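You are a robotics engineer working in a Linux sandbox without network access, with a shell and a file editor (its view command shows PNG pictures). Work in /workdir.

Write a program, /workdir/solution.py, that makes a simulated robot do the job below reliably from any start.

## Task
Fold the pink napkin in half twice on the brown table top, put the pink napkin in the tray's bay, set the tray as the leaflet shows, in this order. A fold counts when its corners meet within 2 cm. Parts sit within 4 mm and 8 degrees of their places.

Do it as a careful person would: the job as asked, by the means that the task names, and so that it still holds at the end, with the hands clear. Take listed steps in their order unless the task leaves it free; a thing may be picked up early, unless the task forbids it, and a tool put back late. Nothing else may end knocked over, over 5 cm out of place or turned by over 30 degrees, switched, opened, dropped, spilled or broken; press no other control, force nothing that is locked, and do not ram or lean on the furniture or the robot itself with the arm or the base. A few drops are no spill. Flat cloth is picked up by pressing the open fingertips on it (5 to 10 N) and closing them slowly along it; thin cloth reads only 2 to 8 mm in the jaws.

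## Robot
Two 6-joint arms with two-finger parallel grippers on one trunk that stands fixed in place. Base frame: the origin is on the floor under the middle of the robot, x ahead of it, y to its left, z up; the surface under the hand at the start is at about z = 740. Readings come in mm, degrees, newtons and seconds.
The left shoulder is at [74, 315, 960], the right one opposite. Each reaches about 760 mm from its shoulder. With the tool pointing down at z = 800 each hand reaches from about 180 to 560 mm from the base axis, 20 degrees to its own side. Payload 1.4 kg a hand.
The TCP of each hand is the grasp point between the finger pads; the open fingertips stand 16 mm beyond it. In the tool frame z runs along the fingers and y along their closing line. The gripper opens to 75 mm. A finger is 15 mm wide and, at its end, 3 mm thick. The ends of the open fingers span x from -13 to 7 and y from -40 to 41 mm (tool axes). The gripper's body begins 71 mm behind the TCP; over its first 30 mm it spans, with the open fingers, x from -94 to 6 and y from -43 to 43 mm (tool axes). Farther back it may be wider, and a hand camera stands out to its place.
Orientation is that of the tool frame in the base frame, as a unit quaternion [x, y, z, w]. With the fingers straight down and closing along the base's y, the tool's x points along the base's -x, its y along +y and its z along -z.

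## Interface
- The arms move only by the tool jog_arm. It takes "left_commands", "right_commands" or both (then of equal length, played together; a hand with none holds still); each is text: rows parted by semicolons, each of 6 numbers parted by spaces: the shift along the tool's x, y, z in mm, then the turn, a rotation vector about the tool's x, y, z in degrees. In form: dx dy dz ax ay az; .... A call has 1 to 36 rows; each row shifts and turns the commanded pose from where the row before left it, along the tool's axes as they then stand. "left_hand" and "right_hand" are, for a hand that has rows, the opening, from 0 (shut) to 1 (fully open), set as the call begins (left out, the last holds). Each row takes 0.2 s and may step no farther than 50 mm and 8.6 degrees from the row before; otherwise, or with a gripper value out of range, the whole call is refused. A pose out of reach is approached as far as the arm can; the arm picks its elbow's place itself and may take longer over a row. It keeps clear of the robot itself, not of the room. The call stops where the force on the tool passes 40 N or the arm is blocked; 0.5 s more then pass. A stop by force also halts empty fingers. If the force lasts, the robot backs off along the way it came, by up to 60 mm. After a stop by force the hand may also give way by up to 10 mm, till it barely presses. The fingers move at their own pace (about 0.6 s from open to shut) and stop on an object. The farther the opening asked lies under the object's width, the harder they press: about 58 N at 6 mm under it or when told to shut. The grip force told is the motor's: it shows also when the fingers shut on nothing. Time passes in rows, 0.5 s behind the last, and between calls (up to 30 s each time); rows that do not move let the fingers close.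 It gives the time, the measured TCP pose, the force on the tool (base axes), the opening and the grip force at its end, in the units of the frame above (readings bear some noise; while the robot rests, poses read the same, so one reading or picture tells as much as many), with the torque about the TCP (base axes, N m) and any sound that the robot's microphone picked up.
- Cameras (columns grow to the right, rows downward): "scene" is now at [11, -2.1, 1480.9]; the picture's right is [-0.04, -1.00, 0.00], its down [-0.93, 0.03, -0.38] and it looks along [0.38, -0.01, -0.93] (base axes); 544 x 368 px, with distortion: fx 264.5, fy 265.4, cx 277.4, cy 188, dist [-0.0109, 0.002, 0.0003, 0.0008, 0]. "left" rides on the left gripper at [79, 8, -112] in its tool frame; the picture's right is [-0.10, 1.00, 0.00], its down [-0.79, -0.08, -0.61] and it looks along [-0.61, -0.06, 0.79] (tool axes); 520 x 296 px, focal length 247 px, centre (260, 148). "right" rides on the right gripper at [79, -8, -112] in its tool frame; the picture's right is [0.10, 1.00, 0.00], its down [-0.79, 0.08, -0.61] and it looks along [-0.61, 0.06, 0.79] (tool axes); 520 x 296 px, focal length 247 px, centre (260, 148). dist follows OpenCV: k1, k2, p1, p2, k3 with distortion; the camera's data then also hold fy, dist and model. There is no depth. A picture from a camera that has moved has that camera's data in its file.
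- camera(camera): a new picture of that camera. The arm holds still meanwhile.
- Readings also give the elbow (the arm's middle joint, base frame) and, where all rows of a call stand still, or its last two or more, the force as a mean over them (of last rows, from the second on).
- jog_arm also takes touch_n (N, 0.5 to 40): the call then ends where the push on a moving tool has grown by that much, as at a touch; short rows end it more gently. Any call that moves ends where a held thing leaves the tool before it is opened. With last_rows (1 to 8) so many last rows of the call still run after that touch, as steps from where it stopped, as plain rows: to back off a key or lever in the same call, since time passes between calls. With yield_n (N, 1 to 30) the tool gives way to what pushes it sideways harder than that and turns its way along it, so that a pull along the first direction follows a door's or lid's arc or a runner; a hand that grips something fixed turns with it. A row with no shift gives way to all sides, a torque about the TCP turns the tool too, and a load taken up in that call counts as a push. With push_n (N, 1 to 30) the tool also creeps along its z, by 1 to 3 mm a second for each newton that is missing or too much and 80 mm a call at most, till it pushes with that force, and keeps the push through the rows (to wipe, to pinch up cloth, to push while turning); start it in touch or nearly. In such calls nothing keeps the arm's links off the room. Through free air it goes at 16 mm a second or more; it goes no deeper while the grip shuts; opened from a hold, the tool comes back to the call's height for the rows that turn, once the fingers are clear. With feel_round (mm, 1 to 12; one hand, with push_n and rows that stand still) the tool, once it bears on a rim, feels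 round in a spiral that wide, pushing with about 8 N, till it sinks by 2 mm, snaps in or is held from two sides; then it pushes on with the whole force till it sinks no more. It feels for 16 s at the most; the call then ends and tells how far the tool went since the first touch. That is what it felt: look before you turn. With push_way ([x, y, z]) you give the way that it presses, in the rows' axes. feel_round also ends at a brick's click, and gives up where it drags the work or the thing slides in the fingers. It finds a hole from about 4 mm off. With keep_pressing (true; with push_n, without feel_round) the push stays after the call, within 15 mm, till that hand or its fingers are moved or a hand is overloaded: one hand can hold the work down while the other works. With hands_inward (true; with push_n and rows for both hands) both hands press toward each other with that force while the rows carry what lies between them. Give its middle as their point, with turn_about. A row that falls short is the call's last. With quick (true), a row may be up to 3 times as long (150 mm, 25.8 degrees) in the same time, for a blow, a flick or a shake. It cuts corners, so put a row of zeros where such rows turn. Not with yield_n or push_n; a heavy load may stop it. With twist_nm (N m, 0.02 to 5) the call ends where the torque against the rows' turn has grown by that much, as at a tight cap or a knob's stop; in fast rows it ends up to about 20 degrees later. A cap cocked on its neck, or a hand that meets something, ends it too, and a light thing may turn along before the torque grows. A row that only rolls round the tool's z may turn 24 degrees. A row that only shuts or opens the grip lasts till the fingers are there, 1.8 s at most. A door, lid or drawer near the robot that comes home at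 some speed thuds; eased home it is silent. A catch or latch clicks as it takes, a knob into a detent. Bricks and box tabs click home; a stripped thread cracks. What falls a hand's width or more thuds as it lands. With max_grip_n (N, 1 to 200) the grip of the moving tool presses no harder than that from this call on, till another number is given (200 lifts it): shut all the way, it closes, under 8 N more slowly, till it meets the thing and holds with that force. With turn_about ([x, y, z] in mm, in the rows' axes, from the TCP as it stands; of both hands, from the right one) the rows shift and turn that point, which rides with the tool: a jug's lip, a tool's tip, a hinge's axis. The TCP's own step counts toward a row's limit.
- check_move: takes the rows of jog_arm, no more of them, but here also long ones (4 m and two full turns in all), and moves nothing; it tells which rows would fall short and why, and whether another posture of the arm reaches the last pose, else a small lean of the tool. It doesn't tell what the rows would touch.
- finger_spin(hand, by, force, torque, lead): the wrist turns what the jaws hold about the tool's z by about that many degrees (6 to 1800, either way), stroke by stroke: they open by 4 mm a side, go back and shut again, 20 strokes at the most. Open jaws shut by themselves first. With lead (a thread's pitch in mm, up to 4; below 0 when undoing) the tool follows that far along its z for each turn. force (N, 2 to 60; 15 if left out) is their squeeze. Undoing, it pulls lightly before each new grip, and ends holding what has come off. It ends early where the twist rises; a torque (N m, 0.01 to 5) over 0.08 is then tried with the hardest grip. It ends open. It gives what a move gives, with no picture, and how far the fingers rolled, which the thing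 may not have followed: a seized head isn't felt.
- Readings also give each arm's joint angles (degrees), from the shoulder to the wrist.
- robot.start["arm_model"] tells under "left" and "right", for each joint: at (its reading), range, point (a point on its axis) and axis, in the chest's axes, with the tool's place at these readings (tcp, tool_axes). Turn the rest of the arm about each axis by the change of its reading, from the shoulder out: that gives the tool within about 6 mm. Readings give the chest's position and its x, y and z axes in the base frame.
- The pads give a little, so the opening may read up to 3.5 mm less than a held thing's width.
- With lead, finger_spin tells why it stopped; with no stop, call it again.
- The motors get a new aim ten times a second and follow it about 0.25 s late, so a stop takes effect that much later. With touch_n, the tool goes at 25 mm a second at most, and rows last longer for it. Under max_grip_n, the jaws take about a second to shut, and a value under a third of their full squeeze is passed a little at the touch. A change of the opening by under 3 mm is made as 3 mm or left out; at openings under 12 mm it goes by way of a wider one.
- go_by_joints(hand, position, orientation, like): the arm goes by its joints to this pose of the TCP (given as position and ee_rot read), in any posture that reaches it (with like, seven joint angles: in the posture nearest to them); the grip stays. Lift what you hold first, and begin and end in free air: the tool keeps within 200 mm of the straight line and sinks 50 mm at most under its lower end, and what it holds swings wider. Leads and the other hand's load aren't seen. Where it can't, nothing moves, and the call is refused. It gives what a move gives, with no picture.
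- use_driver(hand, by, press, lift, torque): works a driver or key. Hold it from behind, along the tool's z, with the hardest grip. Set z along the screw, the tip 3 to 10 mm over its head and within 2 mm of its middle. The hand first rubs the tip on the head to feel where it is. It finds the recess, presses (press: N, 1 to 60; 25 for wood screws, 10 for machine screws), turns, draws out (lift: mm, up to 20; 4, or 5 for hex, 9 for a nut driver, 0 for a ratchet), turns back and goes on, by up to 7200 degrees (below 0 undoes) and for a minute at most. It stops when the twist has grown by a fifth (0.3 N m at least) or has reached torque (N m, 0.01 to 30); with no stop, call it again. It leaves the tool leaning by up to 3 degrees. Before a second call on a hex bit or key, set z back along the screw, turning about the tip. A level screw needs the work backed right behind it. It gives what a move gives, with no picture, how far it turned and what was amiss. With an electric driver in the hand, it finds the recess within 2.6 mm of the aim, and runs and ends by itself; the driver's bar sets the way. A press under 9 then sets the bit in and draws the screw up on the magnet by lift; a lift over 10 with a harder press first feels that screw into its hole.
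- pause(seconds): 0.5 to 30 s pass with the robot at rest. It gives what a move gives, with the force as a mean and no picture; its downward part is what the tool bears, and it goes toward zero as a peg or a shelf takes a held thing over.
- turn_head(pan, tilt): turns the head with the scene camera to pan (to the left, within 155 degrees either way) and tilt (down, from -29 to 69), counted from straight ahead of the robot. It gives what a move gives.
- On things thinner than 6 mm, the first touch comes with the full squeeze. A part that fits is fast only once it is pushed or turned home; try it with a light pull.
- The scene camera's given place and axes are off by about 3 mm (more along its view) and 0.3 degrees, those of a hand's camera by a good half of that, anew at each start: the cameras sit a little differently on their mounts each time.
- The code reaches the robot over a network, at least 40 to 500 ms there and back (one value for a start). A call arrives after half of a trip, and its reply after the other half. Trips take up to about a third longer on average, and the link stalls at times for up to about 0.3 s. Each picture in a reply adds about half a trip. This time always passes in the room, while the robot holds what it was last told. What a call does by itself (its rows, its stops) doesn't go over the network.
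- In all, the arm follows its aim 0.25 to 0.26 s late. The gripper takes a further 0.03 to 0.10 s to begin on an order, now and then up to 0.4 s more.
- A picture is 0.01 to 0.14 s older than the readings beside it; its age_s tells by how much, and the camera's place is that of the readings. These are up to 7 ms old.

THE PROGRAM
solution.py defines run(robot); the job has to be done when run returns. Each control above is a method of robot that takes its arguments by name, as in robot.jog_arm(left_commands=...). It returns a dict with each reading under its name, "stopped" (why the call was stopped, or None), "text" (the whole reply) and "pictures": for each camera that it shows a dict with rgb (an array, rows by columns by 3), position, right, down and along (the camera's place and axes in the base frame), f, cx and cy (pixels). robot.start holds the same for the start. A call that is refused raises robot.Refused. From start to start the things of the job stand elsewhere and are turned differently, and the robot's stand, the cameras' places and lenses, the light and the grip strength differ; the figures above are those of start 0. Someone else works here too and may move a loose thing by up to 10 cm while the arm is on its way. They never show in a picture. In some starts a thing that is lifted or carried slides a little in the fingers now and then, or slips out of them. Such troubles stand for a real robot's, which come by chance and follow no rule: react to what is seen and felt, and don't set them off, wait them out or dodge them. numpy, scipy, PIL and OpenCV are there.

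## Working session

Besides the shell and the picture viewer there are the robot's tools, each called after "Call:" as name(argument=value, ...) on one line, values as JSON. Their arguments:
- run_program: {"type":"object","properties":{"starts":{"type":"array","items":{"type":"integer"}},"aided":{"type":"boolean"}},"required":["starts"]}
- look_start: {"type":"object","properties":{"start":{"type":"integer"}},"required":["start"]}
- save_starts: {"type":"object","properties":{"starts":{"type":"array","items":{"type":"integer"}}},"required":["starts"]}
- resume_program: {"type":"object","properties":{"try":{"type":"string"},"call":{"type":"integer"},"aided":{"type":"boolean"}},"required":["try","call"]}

Start 0 reads:
clock: 0.0
left_position: [210.6, 506.8, 958.1]
left_ee_rot: [-0.003, 1.0, 0.002, 0.002]
left_ft_force: [0.3, -0.3, 0.0]
left_ft_torque: [0.01, -0.01, 0.0]
left_gripper_width: 74.9
left_grasp_force: 0.0
left_joint angles: [-46.8, 2.5, 0.0, 106.9, 70.2, 90.0, -46.5]
left_elbow: [81.8, 322.9, 1224.0]
right_position: [271.5, -46.8, 959.2]
right_ee_rot: [-0.002, 1.0, 0.003, 0.008]
right_ft_force: [0.7, -0.6, 0.1]
right_ft_torque: [0.02, -0.01, -0.01]
right_gripper_width: 74.9
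right_grasp_force: 0.0
right_joint angles: [44.9, 18.5, 0.0, 87.6, 73.0, 90.4, 44.7]
right_elbow: [133.1, -227.1, 1209.8]
chest position: [0.0, -0.0, 959.9]
chest axes: [[1.0, 0.0, 0.0], [0.0, 1.0, 0.0], [0.0, 0.0, 1.0]]
head pan, tilt: [-2.1, 67.9]
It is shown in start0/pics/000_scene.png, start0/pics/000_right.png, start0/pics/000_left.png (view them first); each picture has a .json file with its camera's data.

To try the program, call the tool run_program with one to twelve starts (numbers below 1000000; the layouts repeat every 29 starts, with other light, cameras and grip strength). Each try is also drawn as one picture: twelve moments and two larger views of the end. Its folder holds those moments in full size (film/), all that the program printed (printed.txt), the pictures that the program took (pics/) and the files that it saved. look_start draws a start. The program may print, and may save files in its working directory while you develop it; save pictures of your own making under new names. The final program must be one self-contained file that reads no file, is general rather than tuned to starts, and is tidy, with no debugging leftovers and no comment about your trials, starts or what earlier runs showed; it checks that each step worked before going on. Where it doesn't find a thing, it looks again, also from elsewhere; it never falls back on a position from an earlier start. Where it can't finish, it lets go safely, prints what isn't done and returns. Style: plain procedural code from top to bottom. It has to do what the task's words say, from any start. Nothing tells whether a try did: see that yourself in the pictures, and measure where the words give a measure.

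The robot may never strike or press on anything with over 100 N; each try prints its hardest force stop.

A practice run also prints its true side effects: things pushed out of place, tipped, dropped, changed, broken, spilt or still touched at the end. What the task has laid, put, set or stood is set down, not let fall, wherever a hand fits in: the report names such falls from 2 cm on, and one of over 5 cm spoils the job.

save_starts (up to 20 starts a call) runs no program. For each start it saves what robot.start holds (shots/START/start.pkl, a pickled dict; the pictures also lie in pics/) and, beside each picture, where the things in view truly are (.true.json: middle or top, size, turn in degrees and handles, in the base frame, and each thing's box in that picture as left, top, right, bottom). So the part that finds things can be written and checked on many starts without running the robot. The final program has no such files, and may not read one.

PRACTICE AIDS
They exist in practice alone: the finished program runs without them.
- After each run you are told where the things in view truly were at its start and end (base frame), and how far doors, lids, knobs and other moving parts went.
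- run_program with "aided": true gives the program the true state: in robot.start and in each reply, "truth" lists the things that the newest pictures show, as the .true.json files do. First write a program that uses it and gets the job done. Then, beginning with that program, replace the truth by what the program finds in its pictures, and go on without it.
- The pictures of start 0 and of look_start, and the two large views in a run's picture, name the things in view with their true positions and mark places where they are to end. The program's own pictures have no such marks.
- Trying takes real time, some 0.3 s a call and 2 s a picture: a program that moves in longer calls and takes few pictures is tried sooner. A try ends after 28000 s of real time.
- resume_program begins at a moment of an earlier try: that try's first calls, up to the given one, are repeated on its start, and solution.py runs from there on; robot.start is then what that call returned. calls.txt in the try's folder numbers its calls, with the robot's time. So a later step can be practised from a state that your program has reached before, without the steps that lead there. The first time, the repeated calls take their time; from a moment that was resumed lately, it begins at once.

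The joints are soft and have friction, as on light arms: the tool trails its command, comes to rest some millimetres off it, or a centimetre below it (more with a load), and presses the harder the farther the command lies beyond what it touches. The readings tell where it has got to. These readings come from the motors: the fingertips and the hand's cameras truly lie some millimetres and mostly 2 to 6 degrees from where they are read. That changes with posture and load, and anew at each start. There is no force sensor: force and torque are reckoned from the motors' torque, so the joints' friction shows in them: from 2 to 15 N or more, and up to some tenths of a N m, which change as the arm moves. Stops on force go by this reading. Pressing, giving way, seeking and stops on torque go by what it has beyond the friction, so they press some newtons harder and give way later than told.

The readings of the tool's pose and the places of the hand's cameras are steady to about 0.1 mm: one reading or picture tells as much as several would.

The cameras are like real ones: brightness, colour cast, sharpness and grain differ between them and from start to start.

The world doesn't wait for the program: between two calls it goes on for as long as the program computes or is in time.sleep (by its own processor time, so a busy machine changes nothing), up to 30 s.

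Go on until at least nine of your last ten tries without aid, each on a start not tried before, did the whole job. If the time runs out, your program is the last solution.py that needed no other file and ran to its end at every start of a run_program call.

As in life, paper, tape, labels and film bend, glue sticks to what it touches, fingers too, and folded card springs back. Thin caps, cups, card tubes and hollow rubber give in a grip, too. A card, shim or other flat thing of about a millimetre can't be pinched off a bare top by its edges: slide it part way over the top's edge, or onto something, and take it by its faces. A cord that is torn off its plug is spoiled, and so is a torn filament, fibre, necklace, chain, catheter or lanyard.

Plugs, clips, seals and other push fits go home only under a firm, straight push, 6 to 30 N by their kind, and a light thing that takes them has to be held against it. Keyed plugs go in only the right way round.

```bash
cd /workdir; ls -laR . | head -50; cat start0/pics/*.json; nproc; free -g; python3 -c "import cv2, scipy, numpy; print(cv2.__version__, scipy.__version__, numpy.__version__)"
```

```text
.:
total 16
drwxr-xr-x  4 agent agent 4096 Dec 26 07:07 .
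drwxr-xr-x 22 root  root  4096 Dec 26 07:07 ..
drwxr-xr-x  2 agent agent 4096 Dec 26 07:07 pics
drwxr-xr-x  3 agent agent 4096 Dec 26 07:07 start0

./pics:
total 8
drwxr-xr-x 2 agent agent 4096 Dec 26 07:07 .
drwxr-xr-x 4 agent agent 4096 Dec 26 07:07 ..

./start0:
total 12
drwxr-xr-x 3 agent agent 4096 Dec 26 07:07 .
drwxr-xr-x 4 agent agent 4096 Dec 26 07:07 ..
drwxr-xr-x 2 agent agent 4096 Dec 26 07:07 pics

./start0/pics:
total 728
drwxr-xr-x 2 agent agent   4096 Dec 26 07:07 .
drwxr-xr-x 3 agent agent   4096 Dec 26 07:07 ..
-rw-r--r-- 1 agent agent    197 Jan  1  1970 000_left.json
-rw-r--r-- 1 agent agent 233519 Jan  1  1970 000_left.png
-rw-r--r-- 1 agent agent    195 Jan  1  1970 000_right.json
-rw-r--r-- 1 agent agent 236908 Jan  1  1970 000_right.png
-rw-r--r-- 1 agent agent    272 Jan  1  1970 000_scene.json
-rw-r--r-- 1 agent agent 245777 Jan  1  1970 000_scene.png
{"position": [131.5, 513.7, 1069.7], "right": [0.0932, 0.9957, 0.0054], "down": [0.7859, -0.0769, 0.6135], "along": [0.6113, -0.0531, -0.7897], "f": 247.0, "cx": 260.0, "cy": 148.0, "age_s": 0.124}{"position": [191.8, -55.7, 1070.9], "right": [-0.1016, 0.9948, 0.0061], "down": [0.7774, 0.0755, 0.6244], "along": [0.6207, 0.0681, -0.781], "f": 247.0, "cx": 260.0, "cy": 148.0, "age_s": 0.138}{"position": [11.0, -2.1, 1480.9], "right": [-0.0358, -0.9994, 0.0], "down": [-0.9262, 0.0332, -0.3756], "along": [0.3754, -0.0135, -0.9268], "f": 264.5, "cx": 277.4, "cy": 188.0, "fy": 265.4, "dist": [-0.0109, 0.002, 0.0003, 0.0008, 0], "model": "radial", "age_s": 0.118}2
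               total        used        free      shared  buff/cache   available
Mem:               3           0           3           0           0           3
Swap:              0           0           0
4.12.0 1.16.1 2.3.5
```

View /workdir/start0/pics/000_scene.png

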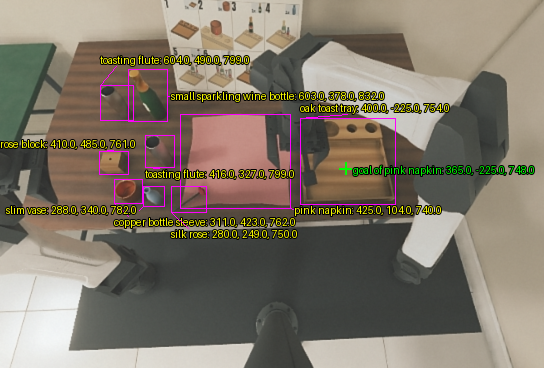

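View /workdir/start0/pics/000_right.png

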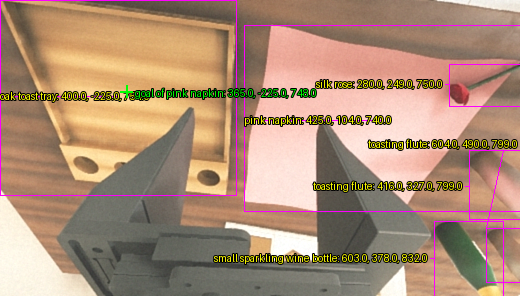

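View /workdir/start0/pics/000_left.png

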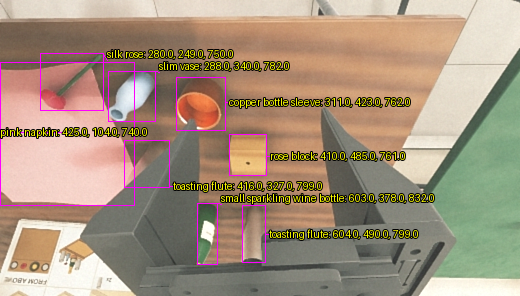

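Call:
save_starts(starts=[0,1,2,3,4,5,6,7,8,9,10,11,12,13,14,15,16,17,18,19])

```text
shots/0: start.pkl, pics/000_scene.true.json, pics/000_right.true.json, pics/000_left.true.json
shots/1: start.pkl, pics/000_scene.true.json, pics/000_right.true.json, pics/000_left.true.json
shots/2: start.pkl, pics/000_scene.true.json, pics/000_right.true.json, pics/000_left.true.json
shots/3: start.pkl, pics/000_scene.true.json, pics/000_right.true.json, pics/000_left.true.json
shots/4: start.pkl, pics/000_scene.true.json, pics/000_right.true.json, pics/000_left.true.json
shots/5: start.pkl, pics/000_scene.true.json, pics/000_right.true.json, pics/000_left.true.json
shots/6: start.pkl, pics/000_scene.true.json, pics/000_right.true.json, pics/000_left.true.json
shots/7: start.pkl, pics/000_scene.true.json, pics/000_right.true.json, pics/000_left.true.json
shots/8: start.pkl, pics/000_scene.true.json, pics/000_right.true.json, pics/000_left.true.json
shots/9: start.pkl, pics/000_scene.true.json, pics/000_right.true.json, pics/000_left.true.json
shots/10: start.pkl, pics/000_scene.true.json, pics/000_right.true.json, pics/000_left.true.json
shots/11: start.pkl, pics/000_scene.true.json, pics/000_right.true.json, pics/000_left.true.json
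shots/12: start.pkl, pics/000_scene.true.json, pics/000_right.true.json, pics/000_left.true.json
shots/13: start.pkl, pics/000_scene.true.json, pics/000_right.true.json, pics/000_left.true.json
shots/14: start.pkl, pics/000_scene.true.json, pics/000_right.true.json, pics/000_left.true.json
shots/15: start.pkl, pics/000_scene.true.json, pics/000_right.true.json, pics/000_left.true.json
shots/16: start.pkl, pics/000_scene.true.json, pics/000_right.true.json, pics/000_left.true.json
shots/17: start.pkl, pics/000_scene.true.json, pics/000_right.true.json, pics/000_left.true.json
shots/18: start.pkl, pics/000_scene.true.json, pics/000_right.true.json, pics/000_left.true.json
shots/19: start.pkl, pics/000_scene.true.json, pics/000_right.true.json, pics/000_left.true.json
```

```bash
cd /workdir; ls -R shots | head -40; cat shots/0/pics/*scene*.true.json; python3 -c "
import pickle
d=pickle.load(open('shots/0/start.pkl','rb'))
for k,v in d.items():
    if k!='pictures': print(k, ':', v)
for k,v in d['pictures'].items(): print(k, {a:(b if a!='rgb' else b.shape) for a,b in v.items()})
"
```

```text
shots:
0
1
10
11
12
13
14
15
16
17
18
19
2
3
4
5
6
7
8
9

shots/0:
pics
start.pkl

shots/0/pics:
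000_left.json
000_left.png
000_left.true.json
000_right.json
000_right.png
000_right.true.json
000_scene.json
000_scene.png
000_scene.true.json

shots/1:
pics
start.pkl
{"time_s": 0.0, "things": [{"name": "pink napkin", "centre": [425.0, 104.0, 740.0], "corners": [[584.0, 265.0, 741.0], [260.0, 274.0, 741.0], [258.0, -50.0, 741.0], [581.0, -59.0, 742.0]], "top_z": 742.0, "own_corners": [[260.0, 274.0, 741.0], [258.0, -50.0, 741.0], [581.0, -59.0, 742.0], [584.0, 265.0, 741.0]], "lies_open": 1.0, "box": [180, 114, 290, 208]}, {"name": "brown table top", "top": [590.0, 100.0, 740.0], "size": [1280.0, 740.0], "yaw": -90.0}, {"name": "tray's bay", "top": [365.0, -225.0, 748.0], "size": [250.0, 196.0], "yaw": -90.0}, {"name": "toasting flute", "centre": [416.0, 327.0, 799.0], "size": [47.0, 45.0, 118.0], "yaw": -170.0, "tilt": 0, "foot_top_z": [740.0, 858.0], "box": [145, 135, 174, 167]}, {"name": "copper bottle sleeve", "centre": [311.0, 423.0, 762.0], "size": [61.0, 61.0, 44.0], "yaw": -159.0, "tilt": 0, "foot_top_z": [740.0, 784.0], "box": [114, 179, 142, 203]}, {"name": "slim vase", "centre": [288.0, 340.0, 782.0], "size": [32.0, 32.0, 84.0], "yaw": -84.0, "tilt": 0, "foot_top_z": [740.0, 824.0], "box": [143, 186, 164, 206]}, {"name": "toasting flute", "centre": [604.0, 490.0, 799.0], "size": [47.0, 45.0, 118.0], "yaw": 100.0, "tilt": 0, "foot_top_z": [740.0, 858.0], "box": [100, 85, 133, 120]}, {"name": "small sparkling wine bottle", "centre": [603.0, 378.0, 832.0], "size": [52.0, 52.0, 184.0], "yaw": 172.0, "tilt": 0, "foot_top_z": [740.0, 924.0], "box": [128, 69, 167, 121]}, {"name": "silk rose", "centre": [280.0, 249.0, 750.0], "size": [34.0, 34.0, 116.0], "yaw": 36.0, "tilt": 83, "foot_top_z": [720.0, 779.0], "box": [171, 186, 206, 212]}, {"name": "rose block", "centre":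 [410.0, 485.0, 761.0], "size": [56.0, 56.0, 43.0], "yaw": -90.0, "tilt": 0, "foot_top_z": [740.0, 783.0], "box": [99, 151, 128, 174]}, {"name": "oak toast tray", "centre": [400.0, -225.0, 754.0], "size": [264.0, 280.0, 28.0], "yaw": -90.0, "tilt": 0, "foot_top_z": [740.0, 768.0], "box": [300, 118, 395, 204]}]}stopped : None
text : clock: 0.0
left_position: [210.6, 506.8, 958.1]
left_ee_rot: [-0.003, 1.0, 0.002, 0.002]
left_ft_force: [0.3, -0.3, 0.0]
left_ft_torque: [0.01, -0.01, 0.0]
left_gripper_width: 74.9
left_grasp_force: 0.0
left_joint angles: [-46.8, 2.5, 0.0, 106.9, 70.2, 90.0, -46.5]
left_elbow: [81.8, 322.9, 1224.0]
right_position: [271.5, -46.8, 959.2]
right_ee_rot: [-0.002, 1.0, 0.003, 0.008]
right_ft_force: [0.7, -0.6, 0.1]
right_ft_torque: [0.02, -0.01, -0.01]
right_gripper_width: 74.9
right_grasp_force: 0.0
right_joint angles: [44.9, 18.5, 0.0, 87.6, 73.0, 90.4, 44.7]
right_elbow: [133.1, -227.1, 1209.8]
chest position: [0.0, -0.0, 959.9]
chest axes: [[1.0, 0.0, 0.0], [0.0, 1.0, 0.0], [0.0, 0.0, 1.0]]
head pan, tilt: [-2.1, 67.9]
clock : 0.0
left_position : [210.6, 506.8, 958.1]
left_ee_rot : [-0.003, 1.0, 0.002, 0.002]
left_ft_force : [0.3, -0.3, 0.0]
left_ft_torque : [0.01, -0.01, 0.0]
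left_gripper_width : 74.9
left_grasp_force : 0.0
left_joint angles : [-46.8, 2.5, 0.0, 106.9, 70.2, 90.0, -46.5]
left_elbow : [81.8, 322.9, 1224.0]
right_position : [271.5, -46.8, 959.2]
right_ee_rot : [-0.002, 1.0, 0.003, 0.008]
right_ft_force : [0.7, -0.6, 0.1]
right_ft_torque : [0.02, -0.01, -0.01]
right_gripper_width : 74.9
right_grasp_force : 0.0
right_joint angles : [44.9, 18.5, 0.0, 87.6, 73.0, 90.4, 44.7]
right_elbow : [133.1, -227.1, 1209.8]
chest position : [0.0, -0.0, 959.9]
chest axes : [[1.0, 0.0, 0.0], [0.0, 1.0, 0.0], [0.0, 0.0, 1.0]]
head pan, tilt : [-2.1, 67.9]
arm_model : {'left': {'at': [-46.76, 2.54, 0.0, 106.93, 70.21, 90.02, -46.5], 'range': [[-148.0, 173.0], [-88.0, 118.0], [0.0, 0.0], [2.0, 175.0], [-88.0, 88.0], [2.0, 178.0], [-118.0, 118.0]], 'point': [[60.0, 300.0, -40.9], [73.7, 314.6, 0.0], [73.7, 314.6, 0.0], [81.7, 323.1, 263.7], [253.7, 505.9, 238.6], [281.0, 535.0, 164.9], [254.1, 506.4, 129.3]], 'axis': [[0.0, 0.0, -1.0], [-0.7285, 0.6851, 0.0], [0.0, 0.0, 0.0], [-0.7285, 0.6851, 0.0], [-0.7285, 0.6851, 0.0], [0.685, 0.7285, 0.0055], [-0.0035, -0.0043, 1.0]], 'slides': [False, False, False, False, False, False, False], 'tcp': [210.5, 506.8, -1.8], 'tool_axes': [[-1.0, -0.0044, -0.0035], [-0.0045, 1.0, 0.0043], [0.0035, 0.0043, -1.0]]}, 'right': {'at': [44.93, 18.51, 0.0, 87.56, 72.99, 90.37, 44.68], 'range': [[-148.0, 173.0], [-88.0, 118.0], [0.0, 0.0], [2.0, 175.0], [-88.0, 88.0], [2.0, 178.0], [-118.0, 118.0]], 'point': [[60.0, -300.0, -40.9], [74.1, -285.9, 0.0], [74.1, -285.9, 0.0], [133.5, -226.7, 250.3], [311.9, -48.7, 240.2], [340.7, -19.9, 166.9], [313.3, -47.6, 130.9]], 'axis': [[0.0, 0.0, 1.0], [-0.7063, 0.7079, 0.0], [0.0, 0.0, 0.0], [-0.7063, 0.7079, 0.0], [-0.7063, 0.7079, 0.0], [-0.7079, -0.7062, -0.0164], [0.0162, 0.007,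 -0.9998]], 'slides': [False, False, False, False, False, False, False], 'tcp': [271.5, -46.9, -0.8], 'tool_axes': [[-0.9999, -0.0044, -0.0163], [-0.0045, 1.0, 0.0069], [0.0162, 0.007, -0.9998]]}}
scene {'position': array([  11. ,   -2.1, 1480.9]), 'right': array([-0.0358, -0.9994,  0.    ]), 'down': array([-0.9262,  0.0332, -0.3756]), 'along': array([ 0.3754, -0.0135, -0.9268]), 'f': 264.5, 'cx': 277.4, 'cy': 188.0, 'fy': 265.4, 'dist': array([-0.0109,  0.002 ,  0.0003,  0.0008,  0.    ]), 'model': 'radial', 'age_s': 0.118, 'rgb': (368, 544, 3)}
right {'position': array([ 191.8,  -55.7, 1070.9]), 'right': array([-0.1016,  0.9948,  0.0061]), 'down': array([0.7774, 0.0755, 0.6244]), 'along': array([ 0.6207,  0.0681, -0.781 ]), 'f': 247.0, 'cx': 260.0, 'cy': 148.0, 'age_s': 0.138, 'rgb': (296, 520, 3)}
left {'position': array([ 131.5,  513.7, 1069.7]), 'right': array([0.0932, 0.9957, 0.0054]), 'down': array([ 0.7859, -0.0769,  0.6135]), 'along': array([ 0.6113, -0.0531, -0.7897]), 'f': 247.0, 'cx': 260.0, 'cy': 148.0, 'age_s': 0.124, 'rgb': (296, 520, 3)}
```

Call:
save_starts(starts=[20,21,22,23,24,25,26,27,28,29,30,31,32,33,34,35,36,37,38,39])

```text
shots/20: start.pkl, pics/000_scene.true.json, pics/000_right.true.json, pics/000_left.true.json
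shots/21: start.pkl, pics/000_scene.true.json, pics/000_right.true.json, pics/000_left.true.json
shots/22: start.pkl, pics/000_scene.true.json, pics/000_right.true.json, pics/000_left.true.json
shots/23: start.pkl, pics/000_scene.true.json, pics/000_right.true.json, pics/000_left.true.json
shots/24: start.pkl, pics/000_scene.true.json, pics/000_right.true.json, pics/000_left.true.json
shots/25: start.pkl, pics/000_scene.true.json, pics/000_right.true.json, pics/000_left.true.json
shots/26: start.pkl, pics/000_scene.true.json, pics/000_right.true.json, pics/000_left.true.json
shots/27: start.pkl, pics/000_scene.true.json, pics/000_right.true.json, pics/000_left.true.json
shots/28: start.pkl, pics/000_scene.true.json, pics/000_right.true.json, pics/000_left.true.json
shots/29: start.pkl, pics/000_scene.true.json, pics/000_right.true.json, pics/000_left.true.json
shots/30: start.pkl, pics/000_scene.true.json, pics/000_right.true.json, pics/000_left.true.json
shots/31: start.pkl, pics/000_scene.true.json, pics/000_right.true.json, pics/000_left.true.json
shots/32: start.pkl, pics/000_scene.true.json, pics/000_right.true.json, pics/000_left.true.json
shots/33: start.pkl, pics/000_scene.true.json, pics/000_right.true.json, pics/000_left.true.json
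shots/34: start.pkl, pics/000_scene.true.json, pics/000_right.true.json, pics/000_left.true.json
shots/35: start.pkl, pics/000_scene.true.json, pics/000_right.true.json, pics/000_left.true.json
shots/36: start.pkl, pics/000_scene.true.json, pics/000_right.true.json, pics/000_left.true.json
shots/37: start.pkl, pics/000_scene.true.json, pics/000_right.true.json, pics/000_left.true.json
shots/38: start.pkl, pics/000_scene.true.json, pics/000_right.true.json, pics/000_left.true.json
shots/39: start.pkl, pics/000_scene.true.json, pics/000_right.true.json, pics/000_left.true.json
```

```bash
cd /workdir; mkdir -p dev; cat > dev/mont.py <<'E'
import sys, cv2, numpy as np
def mont(files, cols, out, scale=1.0, crop=None):
    ims=[]
    for f in files:
        im=cv2.imread(f) if isinstance(f,str) else f
        if crop: im=im[crop[1]:crop[3],crop[0]:crop[2]]
        im=cv2.resize(im,None,fx=scale,fy=scale,interpolation=cv2.INTER_CUBIC)
        ims.append(im)
    h=max(i.shape[0] for i in ims); w=max(i.shape[1] for i in ims)
    rows=(len(ims)+cols-1)//cols
    M=np.zeros((rows*h,cols*w,3),np.uint8)
    for k,im in enumerate(ims):
        M[k//cols*h:k//cols*h+im.shape[0],k%cols*w:k%cols*w+im.shape[1]]=im
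    cv2.imwrite(out,M)
if __name__=='__main__':
    mont(sys.argv[4:],int(sys.argv[2]),sys.argv[1],float(sys.argv[3]))
E
python3 dev/mont.py dev/m.png 3 1 $(for i in 0 1 2 3 4 5 6 7 8 9 10 11; do echo shots/$i/pics/000_scene.png; done)
```

```text
(no output)
```

View /workdir/dev/m.png

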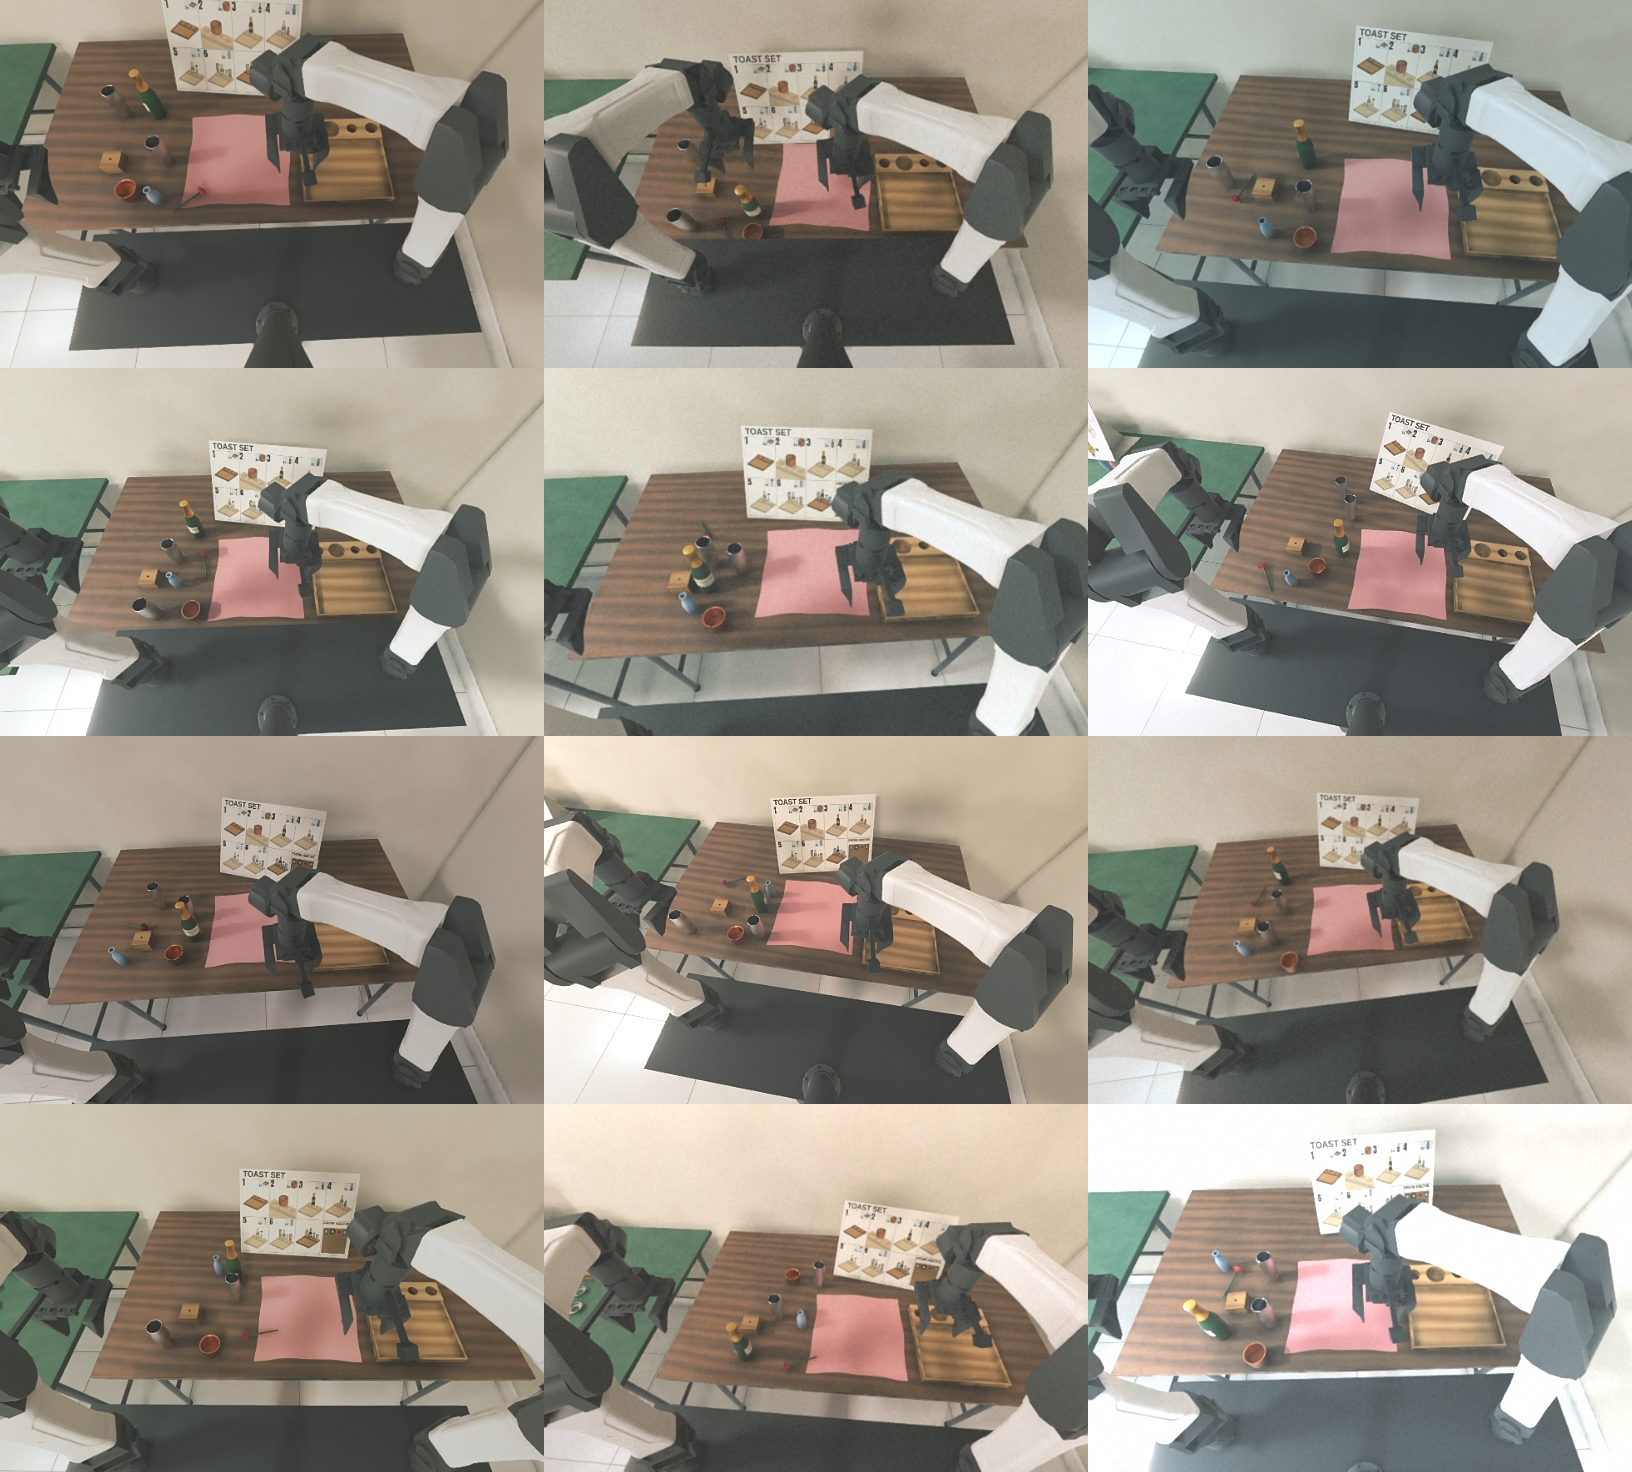

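```bash
cd /workdir; cat > dev/tab.py <<'E'
import json,pickle,numpy as np
for s in range(40):
    d=pickle.load(open(f'shots/{s}/start.pkl','rb'))
    th={}
    for c in ['scene','left','right']:
        for t in json.load(open(f'shots/{s}/pics/000_{c}.true.json'))['things']:
            th[(t['name'],tuple(t.get('centre',t.get('top'))))]=t
    print('---',s,'L',d['left_position'],'R',d['right_position'],'head',d['head pan, tilt'],'cam',d['pictures']['scene']['position'],round(d['pictures']['scene']['f']), 'chest',d['chest position'])
    o=[]
    for (n,c),t in sorted(th.items()):
        nm=n.split()[-1]
        if nm=='napkin':
            cs=np.array(t['corners']); o.append(f"nap {[int(x) for x in c]} side {np.linalg.norm(cs[0]-cs[1]):.0f},{np.linalg.norm(cs[1]-cs[2]):.0f} ")
        else: o.append(f"{nm} {[int(x) for x in c]} {[int(x) for x in t['size']]} {t['yaw']:.0f}"+(f" t{t['tilt']}" if t.get('tilt') else ''))
    print('; '.join(o))
E
python3 dev/tab.py | head -62
```

```text
--- 0 L [210.6, 506.8, 958.1] R [271.5, -46.8, 959.2] head [-2.1, 67.9] cam [  11.    -2.1 1480.9] 264 chest [0.0, -0.0, 959.9]
top [590, 100, 740] [1280, 740] -90; sleeve [311, 423, 762] [61, 61, 44] -159; tray [400, -225, 754] [264, 280, 28] -90; nap [425, 104, 740] side 324,324 ; block [410, 485, 761] [56, 56, 43] -90; rose [280, 249, 750] [34, 34, 116] 36 t83; vase [288, 340, 782] [32, 32, 84] -84; bottle [603, 378, 832] [52, 52, 184] 172; flute [416, 327, 799] [47, 45, 118] -170; flute [604, 490, 799] [47, 45, 118] 100; bay [365, -225, 748] [250, 196] -90
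--- 1 L [324.5, 222.6, 958.7] R [269.8, -54.9, 959.1] head [-0.3, 64.7] cam [ 1.5100e+01 -3.0000e-01  1.4844e+03] 236 chest [-0.0, -0.1, 960.0]
top [540, 0, 740] [1280, 740] -90; sleeve [201, 209, 762] [61, 61, 44] -179; leaflet [654, 77, 873] [420, 193, 265] -88; tray [350, -325, 754] [264, 280, 28] -90; nap [391, -7, 740] side 324,323 ; block [360, 385, 761] [56, 56, 43] -90; rose [205, 303, 749] [34, 34, 116] 112 t83; vase [594, 345, 782] [32, 32, 84] -37; bottle [278, 215, 832] [52, 52, 184] -94; flute [230, 414, 799] [47, 45, 118] 43; flute [472, 445, 799] [47, 45, 118] 22; bay [315, -325, 748] [250, 196] -90
--- 2 L [269.6, 452.0, 957.1] R [313.8, -115.1, 985.1] head [4.2, 57.4] cam [  23.4    5.1 1492.7] 289 chest [-0.1, -0.0, 959.9]
top [640, -50, 740] [1280, 740] -90; sleeve [312, 185, 762] [61, 61, 44] -170; tray [450, -375, 754] [264, 280, 28] -90; nap [458, -47, 740] side 323,324 ; block [460, 335, 761] [56, 56, 43] -90; rose [473, 407, 749] [34, 34, 116] -99 t83; vase [331, 293, 782] [32, 32, 84] 145; bottle [583, 229, 832] [52, 52, 184] 134; flute [422, 195, 799] [47, 45, 118] 22; flute [482, 460, 799] [47, 45, 118] -135; bay [415, -375, 748] [250, 196] -90
--- 3 L [222.5, 503.1, 1011.6] R [269.3, -54.5, 959.0] head [-2.1, 60.1] cam [  20.4   -2.4 1489.4] 222 chest [-0.1, 0.1, 960.1]
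top [540, 50, 740] [1280, 740] -90; sleeve [239, 268, 762] [61, 61, 44] 101; leaflet [696, 17, 873] [420, 193, 265] -99; tray [350, -275, 754] [264, 280, 28] -90; nap [375, 54, 740] side 324,324 ; block [360, 435, 761] [56, 56, 43] -90; rose [412, 253, 749] [34, 34, 116] 100 t83; vase [344, 343, 782] [32, 32, 84] -167; bottle [562, 297, 832] [52, 52, 184] -130; flute [235, 391, 799] [47, 45, 118] 139; flute [444, 355, 799] [47, 45, 118] -42; bay [315, -275, 748] [250, 196] -90
--- 4 L [249.3, 482.9, 956.5] R [315.1, -110.3, 959.5] head [-3.5, 53.1] cam [  27.9   -4.5 1498.1] 291 chest [-0.2, 0.2, 960.0]
top [690, 0, 740] [1280, 740] -90; sleeve [384, 266, 762] [61, 61, 44] -86; tray [500, -325, 754] [264, 280, 28] -90; nap [555, -9, 740] side 323,322 ; block [510, 385, 761] [56, 56, 43] -90; rose [736, 367, 749] [34, 34, 116] -60 t83; vase [430, 343, 782] [32, 32, 84] -8; bottle [503, 307, 832] [52, 52, 184] -79; flute [553, 214, 799] [47, 45, 118] 30; flute [582, 306, 799] [47, 45, 118] -46; bay [465, -325, 748] [250, 196] -90
--- 5 L [270.5, 449.8, 957.9] R [313.5, -117.6, 959.7] head [9.3, 61.2] cam [  18.5   10.6 1488.2] 227 chest [0.0, 0.1, 960.0]
top [590, -50, 740] [1280, 740] -90; sleeve [336, 234, 762] [61, 61, 44] 98; tray [400, -375, 754] [264, 280, 28] -90; nap [391, -55, 740] side 323,323 ; block [410, 335, 761] [56, 56, 43] -90; rose [277, 407, 749] [34, 34, 116] 123 t83; vase [275, 311, 782] [32, 32, 84] -14; bottle [424, 164, 832] [52, 52, 184] 5; flute [586, 163, 799] [47, 45, 118] -61; flute [672, 218, 799] [47, 45, 118] -177; bay [365, -375, 748] [250, 196] -90
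--- 6 L [232.0, 497.1, 1014.8] R [265.9, -59.0, 959.7] head [-4.0, 54.3] cam [  26.6   -5.1 1496.5] 242 chest [0.1, 0.0, 960.0]
top [690, 50, 740] [1280, 740] -90; sleeve [443, 311, 762] [61, 61, 44] 62; tray [500, -275, 754] [264, 280, 28] -90; nap [566, 45, 740] side 323,323 ; block [510, 435, 761] [56, 56, 43] -90; rose [589, 500, 749] [34, 34, 116] -17 t83; vase [442, 495, 782] [32, 32, 84] -53; bottle [528, 261, 832] [52, 52, 184] -83; flute [606, 280, 799] [47, 45, 118] 132; flute [682, 405, 799] [47, 45, 118] 106; bay [465, -275, 748] [250, 196] -90
--- 7 L [223.4, 505.2, 1004.1] R [268.7, -59.4, 959.5] head [8.8, 59.5] cam [  20.4   10.3 1490.2] 218 chest [0.2, -0.0, 959.9]
top [640, 100, 740] [1280, 740] -90; sleeve [347, 378, 762] [61, 61, 44] 32; tray [450, -225, 754] [264, 280, 28] -90; nap [506, 103, 740] side 324,323 ; block [460, 485, 761] [56, 56, 43] -90; rose [616, 484, 749] [34, 34, 116] -143 t83; vase [565, 308, 782] [32, 32, 84] -173; bottle [493, 328, 832] [52, 52, 184] 60; flute [349, 572, 799] [47, 45, 118] -71; flute [369, 297, 799] [47, 45, 118] -90; bay [415, -225, 748] [250, 196] -90
--- 8 L [251.9, 480.1, 957.3] R [311.6, -119.0, 959.5] head [-7.0, 58.6] cam [  21.8   -8.4 1491.2] 220 chest [-0.1, -0.1, 959.8]
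top [690, 0, 740] [1280, 740] -90; sleeve [343, 218, 762] [61, 61, 44] 179; tray [500, -325, 754] [264, 280, 28] -90; nap [530, -10, 740] side 323,322 ; block [510, 385, 761] [56, 56, 43] -90; rose [669, 370, 749] [34, 34, 116] -100 t83; vase [408, 386, 782] [32, 32, 84] -73; bottle [749, 272, 832] [52, 52, 184] -163; flute [441, 288, 799] [47, 45, 118] -103; flute [579, 256, 799] [47, 45, 118] -102; bay [465, -325, 748] [250, 196] -90
--- 9 L [284.8, 434.3, 981.6] R [278.5, -182.3, 1013.7] head [0.3, 54.7] cam [2.6400e+01 4.0000e-01 1.4959e+03] 258 chest [0.0, -0.1, 960.1]
top [640, -100, 740] [1280, 740] -90; sleeve [346, 203, 762] [61, 61, 44] 100; tray [450, -425, 754] [264, 280, 28] -90; nap [475, -96, 740] side 324,324 ; block [460, 285, 761] [56, 56, 43] -90; rose [398, 57, 750] [34, 34, 116] -168 t83; vase [652, 219, 782] [32, 32, 84] -82; bottle [621, 155, 832] [52, 52, 184] 81; flute [363, 344, 799] [47, 45, 118] -76; flute [535, 146, 799] [47, 45, 118] -105; bay [415, -425, 748] [250, 196] -90
--- 10 L [286.0, 431.0, 1015.8] R [338.9, -256.3, 997.4] head [3.9, 51.0] cam [  29.9    5.2 1500.8] 240 chest [0.1, -0.0, 960.2]
top [640, -100, 740] [1280, 740] -90; sleeve [699, 171, 762] [61, 61, 44] -114; tray [450, -425, 754] [264, 280, 28] -90; nap [475, -96, 740] side 324,324 ; block [460, 285, 761] [56, 56, 43] -90; rose [343, 94, 750] [34, 34, 116] -152 t84; vase [486, 107, 782] [32, 32, 84] 174; bottle [356, 279, 832] [52, 52, 184] 28; flute [511, 198, 799] [47, 45, 118] -103; flute [684, 60, 799] [47, 45, 118] -78; bay [415, -425, 748] [250, 196] -90
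--- 11 L [223.5, 505.4, 1004.5] R [268.1, -45.9, 959.6] head [-1.6, 59.8] cam [  20.8   -1.9 1489.8] 268 chest [-0.0, -0.0, 960.1]
top [590, 50, 740] [1280, 740] -90; sleeve [250, 291, 762] [61, 61, 44] -137; tray [400, -275, 754] [264, 280, 28] -90; nap [425, 54, 740] side 324,324 ; block [414, 376, 761] [56, 56, 43] -85; rose [501, 424, 749] [34, 34, 116] 68 t83; vase [561, 456, 782] [32, 32, 84] 146; bottle [326, 409, 832] [52, 52, 184] -156; flute [357, 271, 799] [47, 45, 118] -171; flute [517, 287, 799] [47, 45, 118] 173; bay [365, -275, 748] [250, 196] -90
--- 12 L [319.8, 531.2, 958.7] R [305.7, -132.6, 994.8] head [11.4, 59.5] cam [  19.9   13.3 1490.2] 221 chest [-0.1, 0.2, 960.1]
top [690, -50, 740] [1280, 740] -90; sleeve [755, 194, 762] [61, 61, 44] 29; tray [500, -375, 754] [264, 280, 28] -90; nap [531, -64, 740] side 323,323 ; block [510, 335, 761] [56, 56, 43] -90; rose [614, 271, 749] [34, 34, 116] 32 t83; vase [529, 406, 782] [32, 32, 84] 112; bottle [502, 239, 832] [52, 52, 184] -180; flute [369, 345, 799] [47, 45, 118] 78; flute [392, 172, 799] [47, 45, 118] 145; bay [465, -375, 748] [250, 196] -90
--- 13 L [272.0, 450.9, 963.0] R [252.8, -107.0, 1016.3] head [2.4, 59.1] cam [  21.5    2.9 1490.6] 224 chest [-0.1, -0.0, 960.2]
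top [640, -50, 740] [1280, 740] -90; sleeve [393, 252, 762] [61, 61, 44] -13; tray [450, -375, 754] [264, 280, 28] -90; nap [444, -39, 740] side 323,323 ; block [460, 335, 761] [56, 56, 43] -90; rose [518, 426, 749] [34, 34, 116] 141 t83; vase [615, 168, 782] [32, 32, 84] 174; bottle [342, 347, 832] [52, 52, 184] -97; flute [445, 158, 799] [47, 45, 118] 94; flute [484, 230, 799] [47, 45, 118] -159; bay [415, -375, 748] [250, 196] -90
--- 14 L [275.2, 443.6, 956.8] R [330.6, -214.7, 959.2] head [1.1, 54.8] cam [2.6300e+01 1.4000e+00 1.4959e+03] 241 chest [0.1, -0.0, 960.1]
top [690, -100, 740] [1280, 740] -90; sleeve [398, 328, 762] [61, 61, 44] -61; tray [500, -425, 754] [264, 280, 28] -90; nap [525, -96, 740] side 324,324 ; block [510, 285, 761] [56, 56, 43] -90; rose [381, 156, 749] [34, 34, 116] 83 t83; vase [658, 325, 782] [32, 32, 84] 38; bottle [661, 153, 832] [52, 52, 184] 83; flute [362, 231, 799] [47, 45, 118] 100; flute [516, 144, 799] [47, 45, 118] 151; bay [465, -425, 748] [250, 196] -90
--- 15 L [235.1, 497.8, 956.9] R [399.2, -299.7, 959.8] head [-0.2, 65.0] cam [ 1.4700e+01 -2.0000e-01  1.4839e+03] 232 chest [-0.1, 0.0, 960.0]
top [540, 0, 740] [1280, 740] -90; sleeve [554, 282, 762] [61, 61, 44] -42; tray [350, -325, 754] [264, 280, 28] -90; nap [361, 5, 740] side 323,323 ; block [360, 385, 761] [56, 56, 43] -90; rose [528, 417, 749] [34, 34, 116] 31 t83; vase [324, 476, 782] [32, 32, 84] 150; bottle [300, 249, 832] [52, 52, 184] -19; flute [244, 355, 799] [47, 45, 118] 104; flute [456, 219, 799] [47, 45, 118] 84; bay [315, -325, 748] [250, 196] -90
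--- 16 L [344.6, 199.5, 959.1] R [317.3, -108.0, 958.9] head [2.3, 54.6] cam [  26.4    3.  1496.1] 247 chest [-0.1, -0.1, 960.1]
top [690, 0, 740] [1280, 740] -90; sleeve [668, 258, 762] [61, 61, 44] -72; tray [500, -325, 754] [264, 280, 28] -90; nap [525, 4, 740] side 324,324 ; block [510, 385, 761] [56, 56, 43] -90; rose [532, 156, 750] [34, 34, 116] 134 t83; vase [411, 373, 782] [32, 32, 84] -29; bottle [758, 259, 832] [52, 52, 184] 18; flute [364, 223, 799] [47, 45, 118] -146; flute [453, 302, 799] [47, 45, 118] 121; bay [465, -325, 748] [250, 196] -90
--- 17 L [277.7, 440.9, 957.0] R [303.4, -138.4, 988.8] head [1.5, 62.3] cam [  17.9    1.7 1486.8] 267 chest [0.0, 0.0, 959.8]
top [590, -100, 740] [1280, 740] -90; sleeve [349, 155, 762] [61, 61, 44] 0; tray [400, -425, 754] [264, 280, 28] -90; nap [425, -96, 740] side 324,324 ; block [410, 285, 761] [56, 56, 43] -90; rose [272, 55, 749] [34, 34, 116] 150 t83; vase [477, 326, 782] [32, 32, 84] 9; bottle [437, 183, 832] [52, 52, 184] -160; flute [240, 151, 799] [47, 45, 118] -22; flute [322, 246, 799] [47, 45, 118] 43; bay [365, -425, 748] [250, 196] -90
--- 18 L [241.8, 489.9, 956.7] R [322.1, -83.9, 959.3] head [5.6, 57.9] cam [  22.7    6.7 1492.1] 225 chest [-0.1, 0.1, 960.2]
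top [690, 0, 740] [1280, 740] -90; sleeve [349, 332, 762] [61, 61, 44] 101; tray [500, -325, 754] [264, 280, 28] -90; nap [504, -4, 740] side 323,324 ; block [604, 431, 761] [56, 56, 43] -120; rose [614, 385, 749] [34, 34, 116] 126 t83; vase [482, 371, 782] [32, 32, 84] 116; bottle [525, 255, 832] [52, 52, 184] 67; flute [492, 503, 799] [47, 45, 118] -123; flute [739, 267, 799] [47, 45, 118] -48; bay [465, -325, 748] [250, 196] -90
--- 19 L [287.8, 422.7, 958.1] R [309.4, -245.7, 958.5] head [1.9, 60.6] cam [  19.9    2.2 1488.8] 294 chest [0.3, -0.1, 960.0]
top [590, -100, 740] [1280, 740] -90; sleeve [695, 143, 762] [61, 61, 44] -71; tray [400, -425, 754] [264, 280, 28] -90; nap [399, -110, 740] side 323,322 ; block [388, 309, 761] [56, 56, 43] -87; rose [379, 351, 750] [34, 34, 116] 76 t82; vase [494, 233, 782] [32, 32, 84] 52; bottle [363, 192, 832] [52, 52, 184] 88; flute [309, 113, 799] [47, 45, 118] 35; flute [458, 368, 799] [47, 45, 118] -93; bay [365, -425, 748] [250, 196] -90
--- 20 L [299.1, 555.9, 959.5] R [266.0, -57.1, 959.9] head [-5.2, 48.8] cam [  31.8   -7.1 1503.8] 212 chest [-0.0, -0.1, 960.0]
top [640, 50, 740] [1280, 740] -90; sleeve [320, 359, 762] [61, 61, 44] 152; tray [450, -275, 754] [264, 280, 28] -90; nap [507, 47, 740] side 324,323 ; block [460, 435, 761] [56, 56, 43] -90; rose [396, 414, 749] [34, 34, 116] 11 t83; vase [305, 267, 782] [32, 32, 84] 170; bottle [657, 259, 832] [52, 52, 184] 19; flute [548, 333, 799] [47, 45, 118] 32; flute [582, 415, 799] [47, 45, 118] -24; bay [415, -275, 748] [250, 196] -90
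--- 21 L [241.9, 489.6, 986.3] R [267.4, -62.5, 958.7] head [-4.0, 61.3] cam [  19.    -4.6 1488.1] 238 chest [0.1, -0.1, 959.9]
top [690, 0, 740] [1280, 740] -90; sleeve [510, 268, 762] [61, 61, 44] -69; tray [500, -325, 754] [264, 280, 28] -90; nap [533, -9, 740] side 324,322 ; block [510, 385, 761] [56, 56, 43] -90; rose [397, 270, 749] [34, 34, 116] -180 t83; vase [505, 510, 782] [32, 32, 84] -66; bottle [432, 391, 832] [52, 52, 184] 82; flute [594, 264, 799] [47, 45, 118] -78; flute [742, 350, 799] [47, 45, 118] -63; bay [465, -325, 748] [250, 196] -90
--- 22 L [292.3, 265.1, 980.1] R [269.6, -63.7, 989.2] head [-0.4, 54.5] cam [ 2.6600e+01 -5.0000e-01  1.4962e+03] 269 chest [0.0, 0.2, 959.9]
top [690, 100, 740] [1280, 740] -90; sleeve [394, 404, 762] [61, 61, 44] -71; tray [500, -225, 754] [264, 280, 28] -90; nap [525, 104, 740] side 324,324 ; block [510, 485, 761] [56, 56, 43] -90; rose [448, 301, 750] [34, 34, 116] 40 t83; vase [417, 502, 782] [32, 32, 84] 147; bottle [733, 363, 832] [52, 52, 184] 40; flute [565, 314, 799] [47, 45, 118] -140; flute [630, 575, 799] [47, 45, 118] 121; bay [465, -225, 748] [250, 196] -90
--- 23 L [287.7, 429.4, 1015.0] R [338.1, -205.8, 959.2] head [0.9, 61.5] cam [1.8900e+01 1.1000e+00 1.4879e+03] 228 chest [0.2, -0.0, 960.1]
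top [590, -100, 740] [1280, 740] -90; sleeve [321, 348, 762] [61, 61, 44] -155; tray [400, -425, 754] [264, 280, 28] -90; nap [425, -96, 740] side 324,324 ; block [410, 285, 761] [56, 56, 43] -90; rose [501, 148, 749] [34, 34, 116] 45 t83; vase [250, 104, 782] [32, 32, 84] -166; bottle [296, 235, 832] [52, 52, 184] 138; flute [319, 106, 799] [47, 45, 118] 24; flute [540, 262, 799] [47, 45, 118] 11; bay [365, -425, 748] [250, 196] -90
--- 24 L [257.3, 471.3, 958.0] R [351.5, -171.3, 959.6] head [2.7, 59.5] cam [  21.2    3.2 1490.1] 226 chest [0.0, -0.0, 960.1]
top [640, -50, 740] [1280, 740] -90; sleeve [329, 192, 762] [61, 61, 44] -61; tray [450, -375, 754] [264, 280, 28] -90; nap [532, -49, 740] side 323,323 ; block [460, 335, 761] [56, 56, 43] -90; rose [305, 357, 749] [34, 34, 116] 65 t83; vase [639, 226, 782] [32, 32, 84] -89; bottle [618, 318, 832] [52, 52, 184] -68; flute [423, 184, 799] [47, 45, 118] 94; flute [425, 430, 799] [47, 45, 118] 76; bay [415, -375, 748] [250, 196] -90
--- 25 L [251.9, 474.9, 987.0] R [307.6, -130.1, 956.2] head [0.2, 57.6] cam [2.3300e+01 2.0000e-01 1.4924e+03] 291 chest [-0.0, 0.0, 960.0]
top [590, 0, 740] [1280, 740] -90; sleeve [632, 247, 762] [61, 61, 44] 130; leaflet [740, -175, 873] [420, 193, 265] -95; tray [400, -325, 754] [264, 280, 28] -90; nap [425, 4, 740] side 324,324 ; block [410, 385, 761] [56, 56, 43] -90; rose [440, 136, 750] [34, 34, 116] 144 t83; vase [494, 245, 782] [32, 32, 84] -90; bottle [591, 390, 832] [52, 52, 184] 42; flute [310, 377, 799] [47, 45, 118] -51; flute [325, 236, 799] [47, 45, 118] 55; bay [365, -325, 748] [250, 196] -90
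--- 26 L [266.3, 458.6, 957.5] R [291.8, -163.3, 1021.2] head [8.1, 55.3] cam [  25.1   10.  1495.2] 227 chest [-0.1, 0.2, 959.9]
top [590, -50, 740] [1280, 740] -90; sleeve [342, 199, 762] [61, 61, 44] 178; tray [400, -375, 754] [264, 280, 28] -90; nap [473, -55, 740] side 323,324 ; block [410, 335, 761] [56, 56, 43] -90; rose [613, 298, 749] [34, 34, 116] 149 t83; vase [276, 203, 782] [32, 32, 84] 176; bottle [444, 197, 832] [52, 52, 184] 34; flute [490, 415, 799] [47, 45, 118] 177; flute [659, 191, 799] [47, 45, 118] 166; bay [365, -375, 748] [250, 196] -90
--- 27 L [252.0, 475.7, 957.9] R [312.3, -106.7, 959.8] head [5.8, 60.5] cam [  19.7    6.6 1489. ] 230 chest [-0.0, -0.0, 959.8]
top [540, -50, 740] [1280, 740] -90; sleeve [285, 175, 762] [61, 61, 44] -138; leaflet [651, -187, 873] [420, 193, 265] -87; tray [350, -375, 754] [264, 280, 28] -90; nap [375, -46, 740] side 324,324 ; block [360, 335, 761] [56, 56, 43] -90; rose [414, 179, 749] [34, 34, 116] 98 t83; vase [272, 325, 782] [32, 32, 84] -39; bottle [335, 436, 832] [52, 52, 184] -71; flute [513, 280, 799] [47, 45, 118] -131; flute [597, 192, 799] [47, 45, 118] 151; bay [315, -375, 748] [250, 196] -90
--- 28 L [360.6, 292.4, 958.9] R [323.0, -90.0, 959.5] head [-6.1, 58.7] cam [  21.8   -7.2 1491.2] 228 chest [-0.0, 0.1, 959.9]
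top [690, 50, 740] [1280, 740] -90; sleeve [434, 274, 762] [61, 61, 44] -180; tray [500, -275, 754] [264, 280, 28] -90; nap [525, 54, 740] side 324,324 ; block [510, 435, 761] [56, 56, 43] -90; rose [499, 189, 750] [34, 34, 116] 112 t83; vase [411, 470, 782] [32, 32, 84] 0; bottle [672, 304, 832] [52, 52, 184] 148; flute [417, 344, 799] [47, 45, 118] -91; flute [557, 300, 799] [47, 45, 118] 33; bay [465, -275, 748] [250, 196] -90
--- 29 L [215.1, 513.1, 958.4] R [272.1, -19.3, 960.4] head [-9.9, 68.8] cam [   9.1   -9.7 1480.2] 234 chest [0.1, 0.1, 960.1]
top [590, 100, 740] [1280, 740] -90; sleeve [311, 423, 762] [61, 61, 44] -159; tray [400, -225, 754] [264, 280, 28] -90; nap [425, 104, 740] side 324,324 ; block [410, 485, 761] [56, 56, 43] -90; rose [280, 249, 750] [34, 34, 116] 36 t83; vase [288, 340, 782] [32, 32, 84] -84; bottle [603, 378, 832] [52, 52, 184] 172; flute [416, 327, 799] [47, 45, 118] -170; flute [604, 490, 799] [47, 45, 118] 100; bay [365, -225, 748] [250, 196] -90
--- 30 L [342.3, 195.5, 958.9] R [257.1, -89.2, 1019.6] head [-0.6, 64.5] cam [ 1.5300e+01 -6.0000e-01  1.4845e+03] 240 chest [-0.1, 0.0, 959.9]
top [540, 0, 740] [1280, 740] -90; sleeve [201, 209, 762] [61, 61, 44] -179; leaflet [654, 77, 873] [420, 193, 265] -88; tray [350, -325, 754] [264, 280, 28] -90; nap [391, -7, 740] side 324,323 ; block [360, 385, 761] [56, 56, 43] -90; rose [205, 303, 749] [34, 34, 116] 112 t83; vase [594, 345, 782] [32, 32, 84] -37; bottle [278, 215, 832] [52, 52, 184] -94; flute [230, 414, 799] [47, 45, 118] 43; flute [472, 445, 799] [47, 45, 118] 22; bay [315, -325, 748] [250, 196] -90
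```

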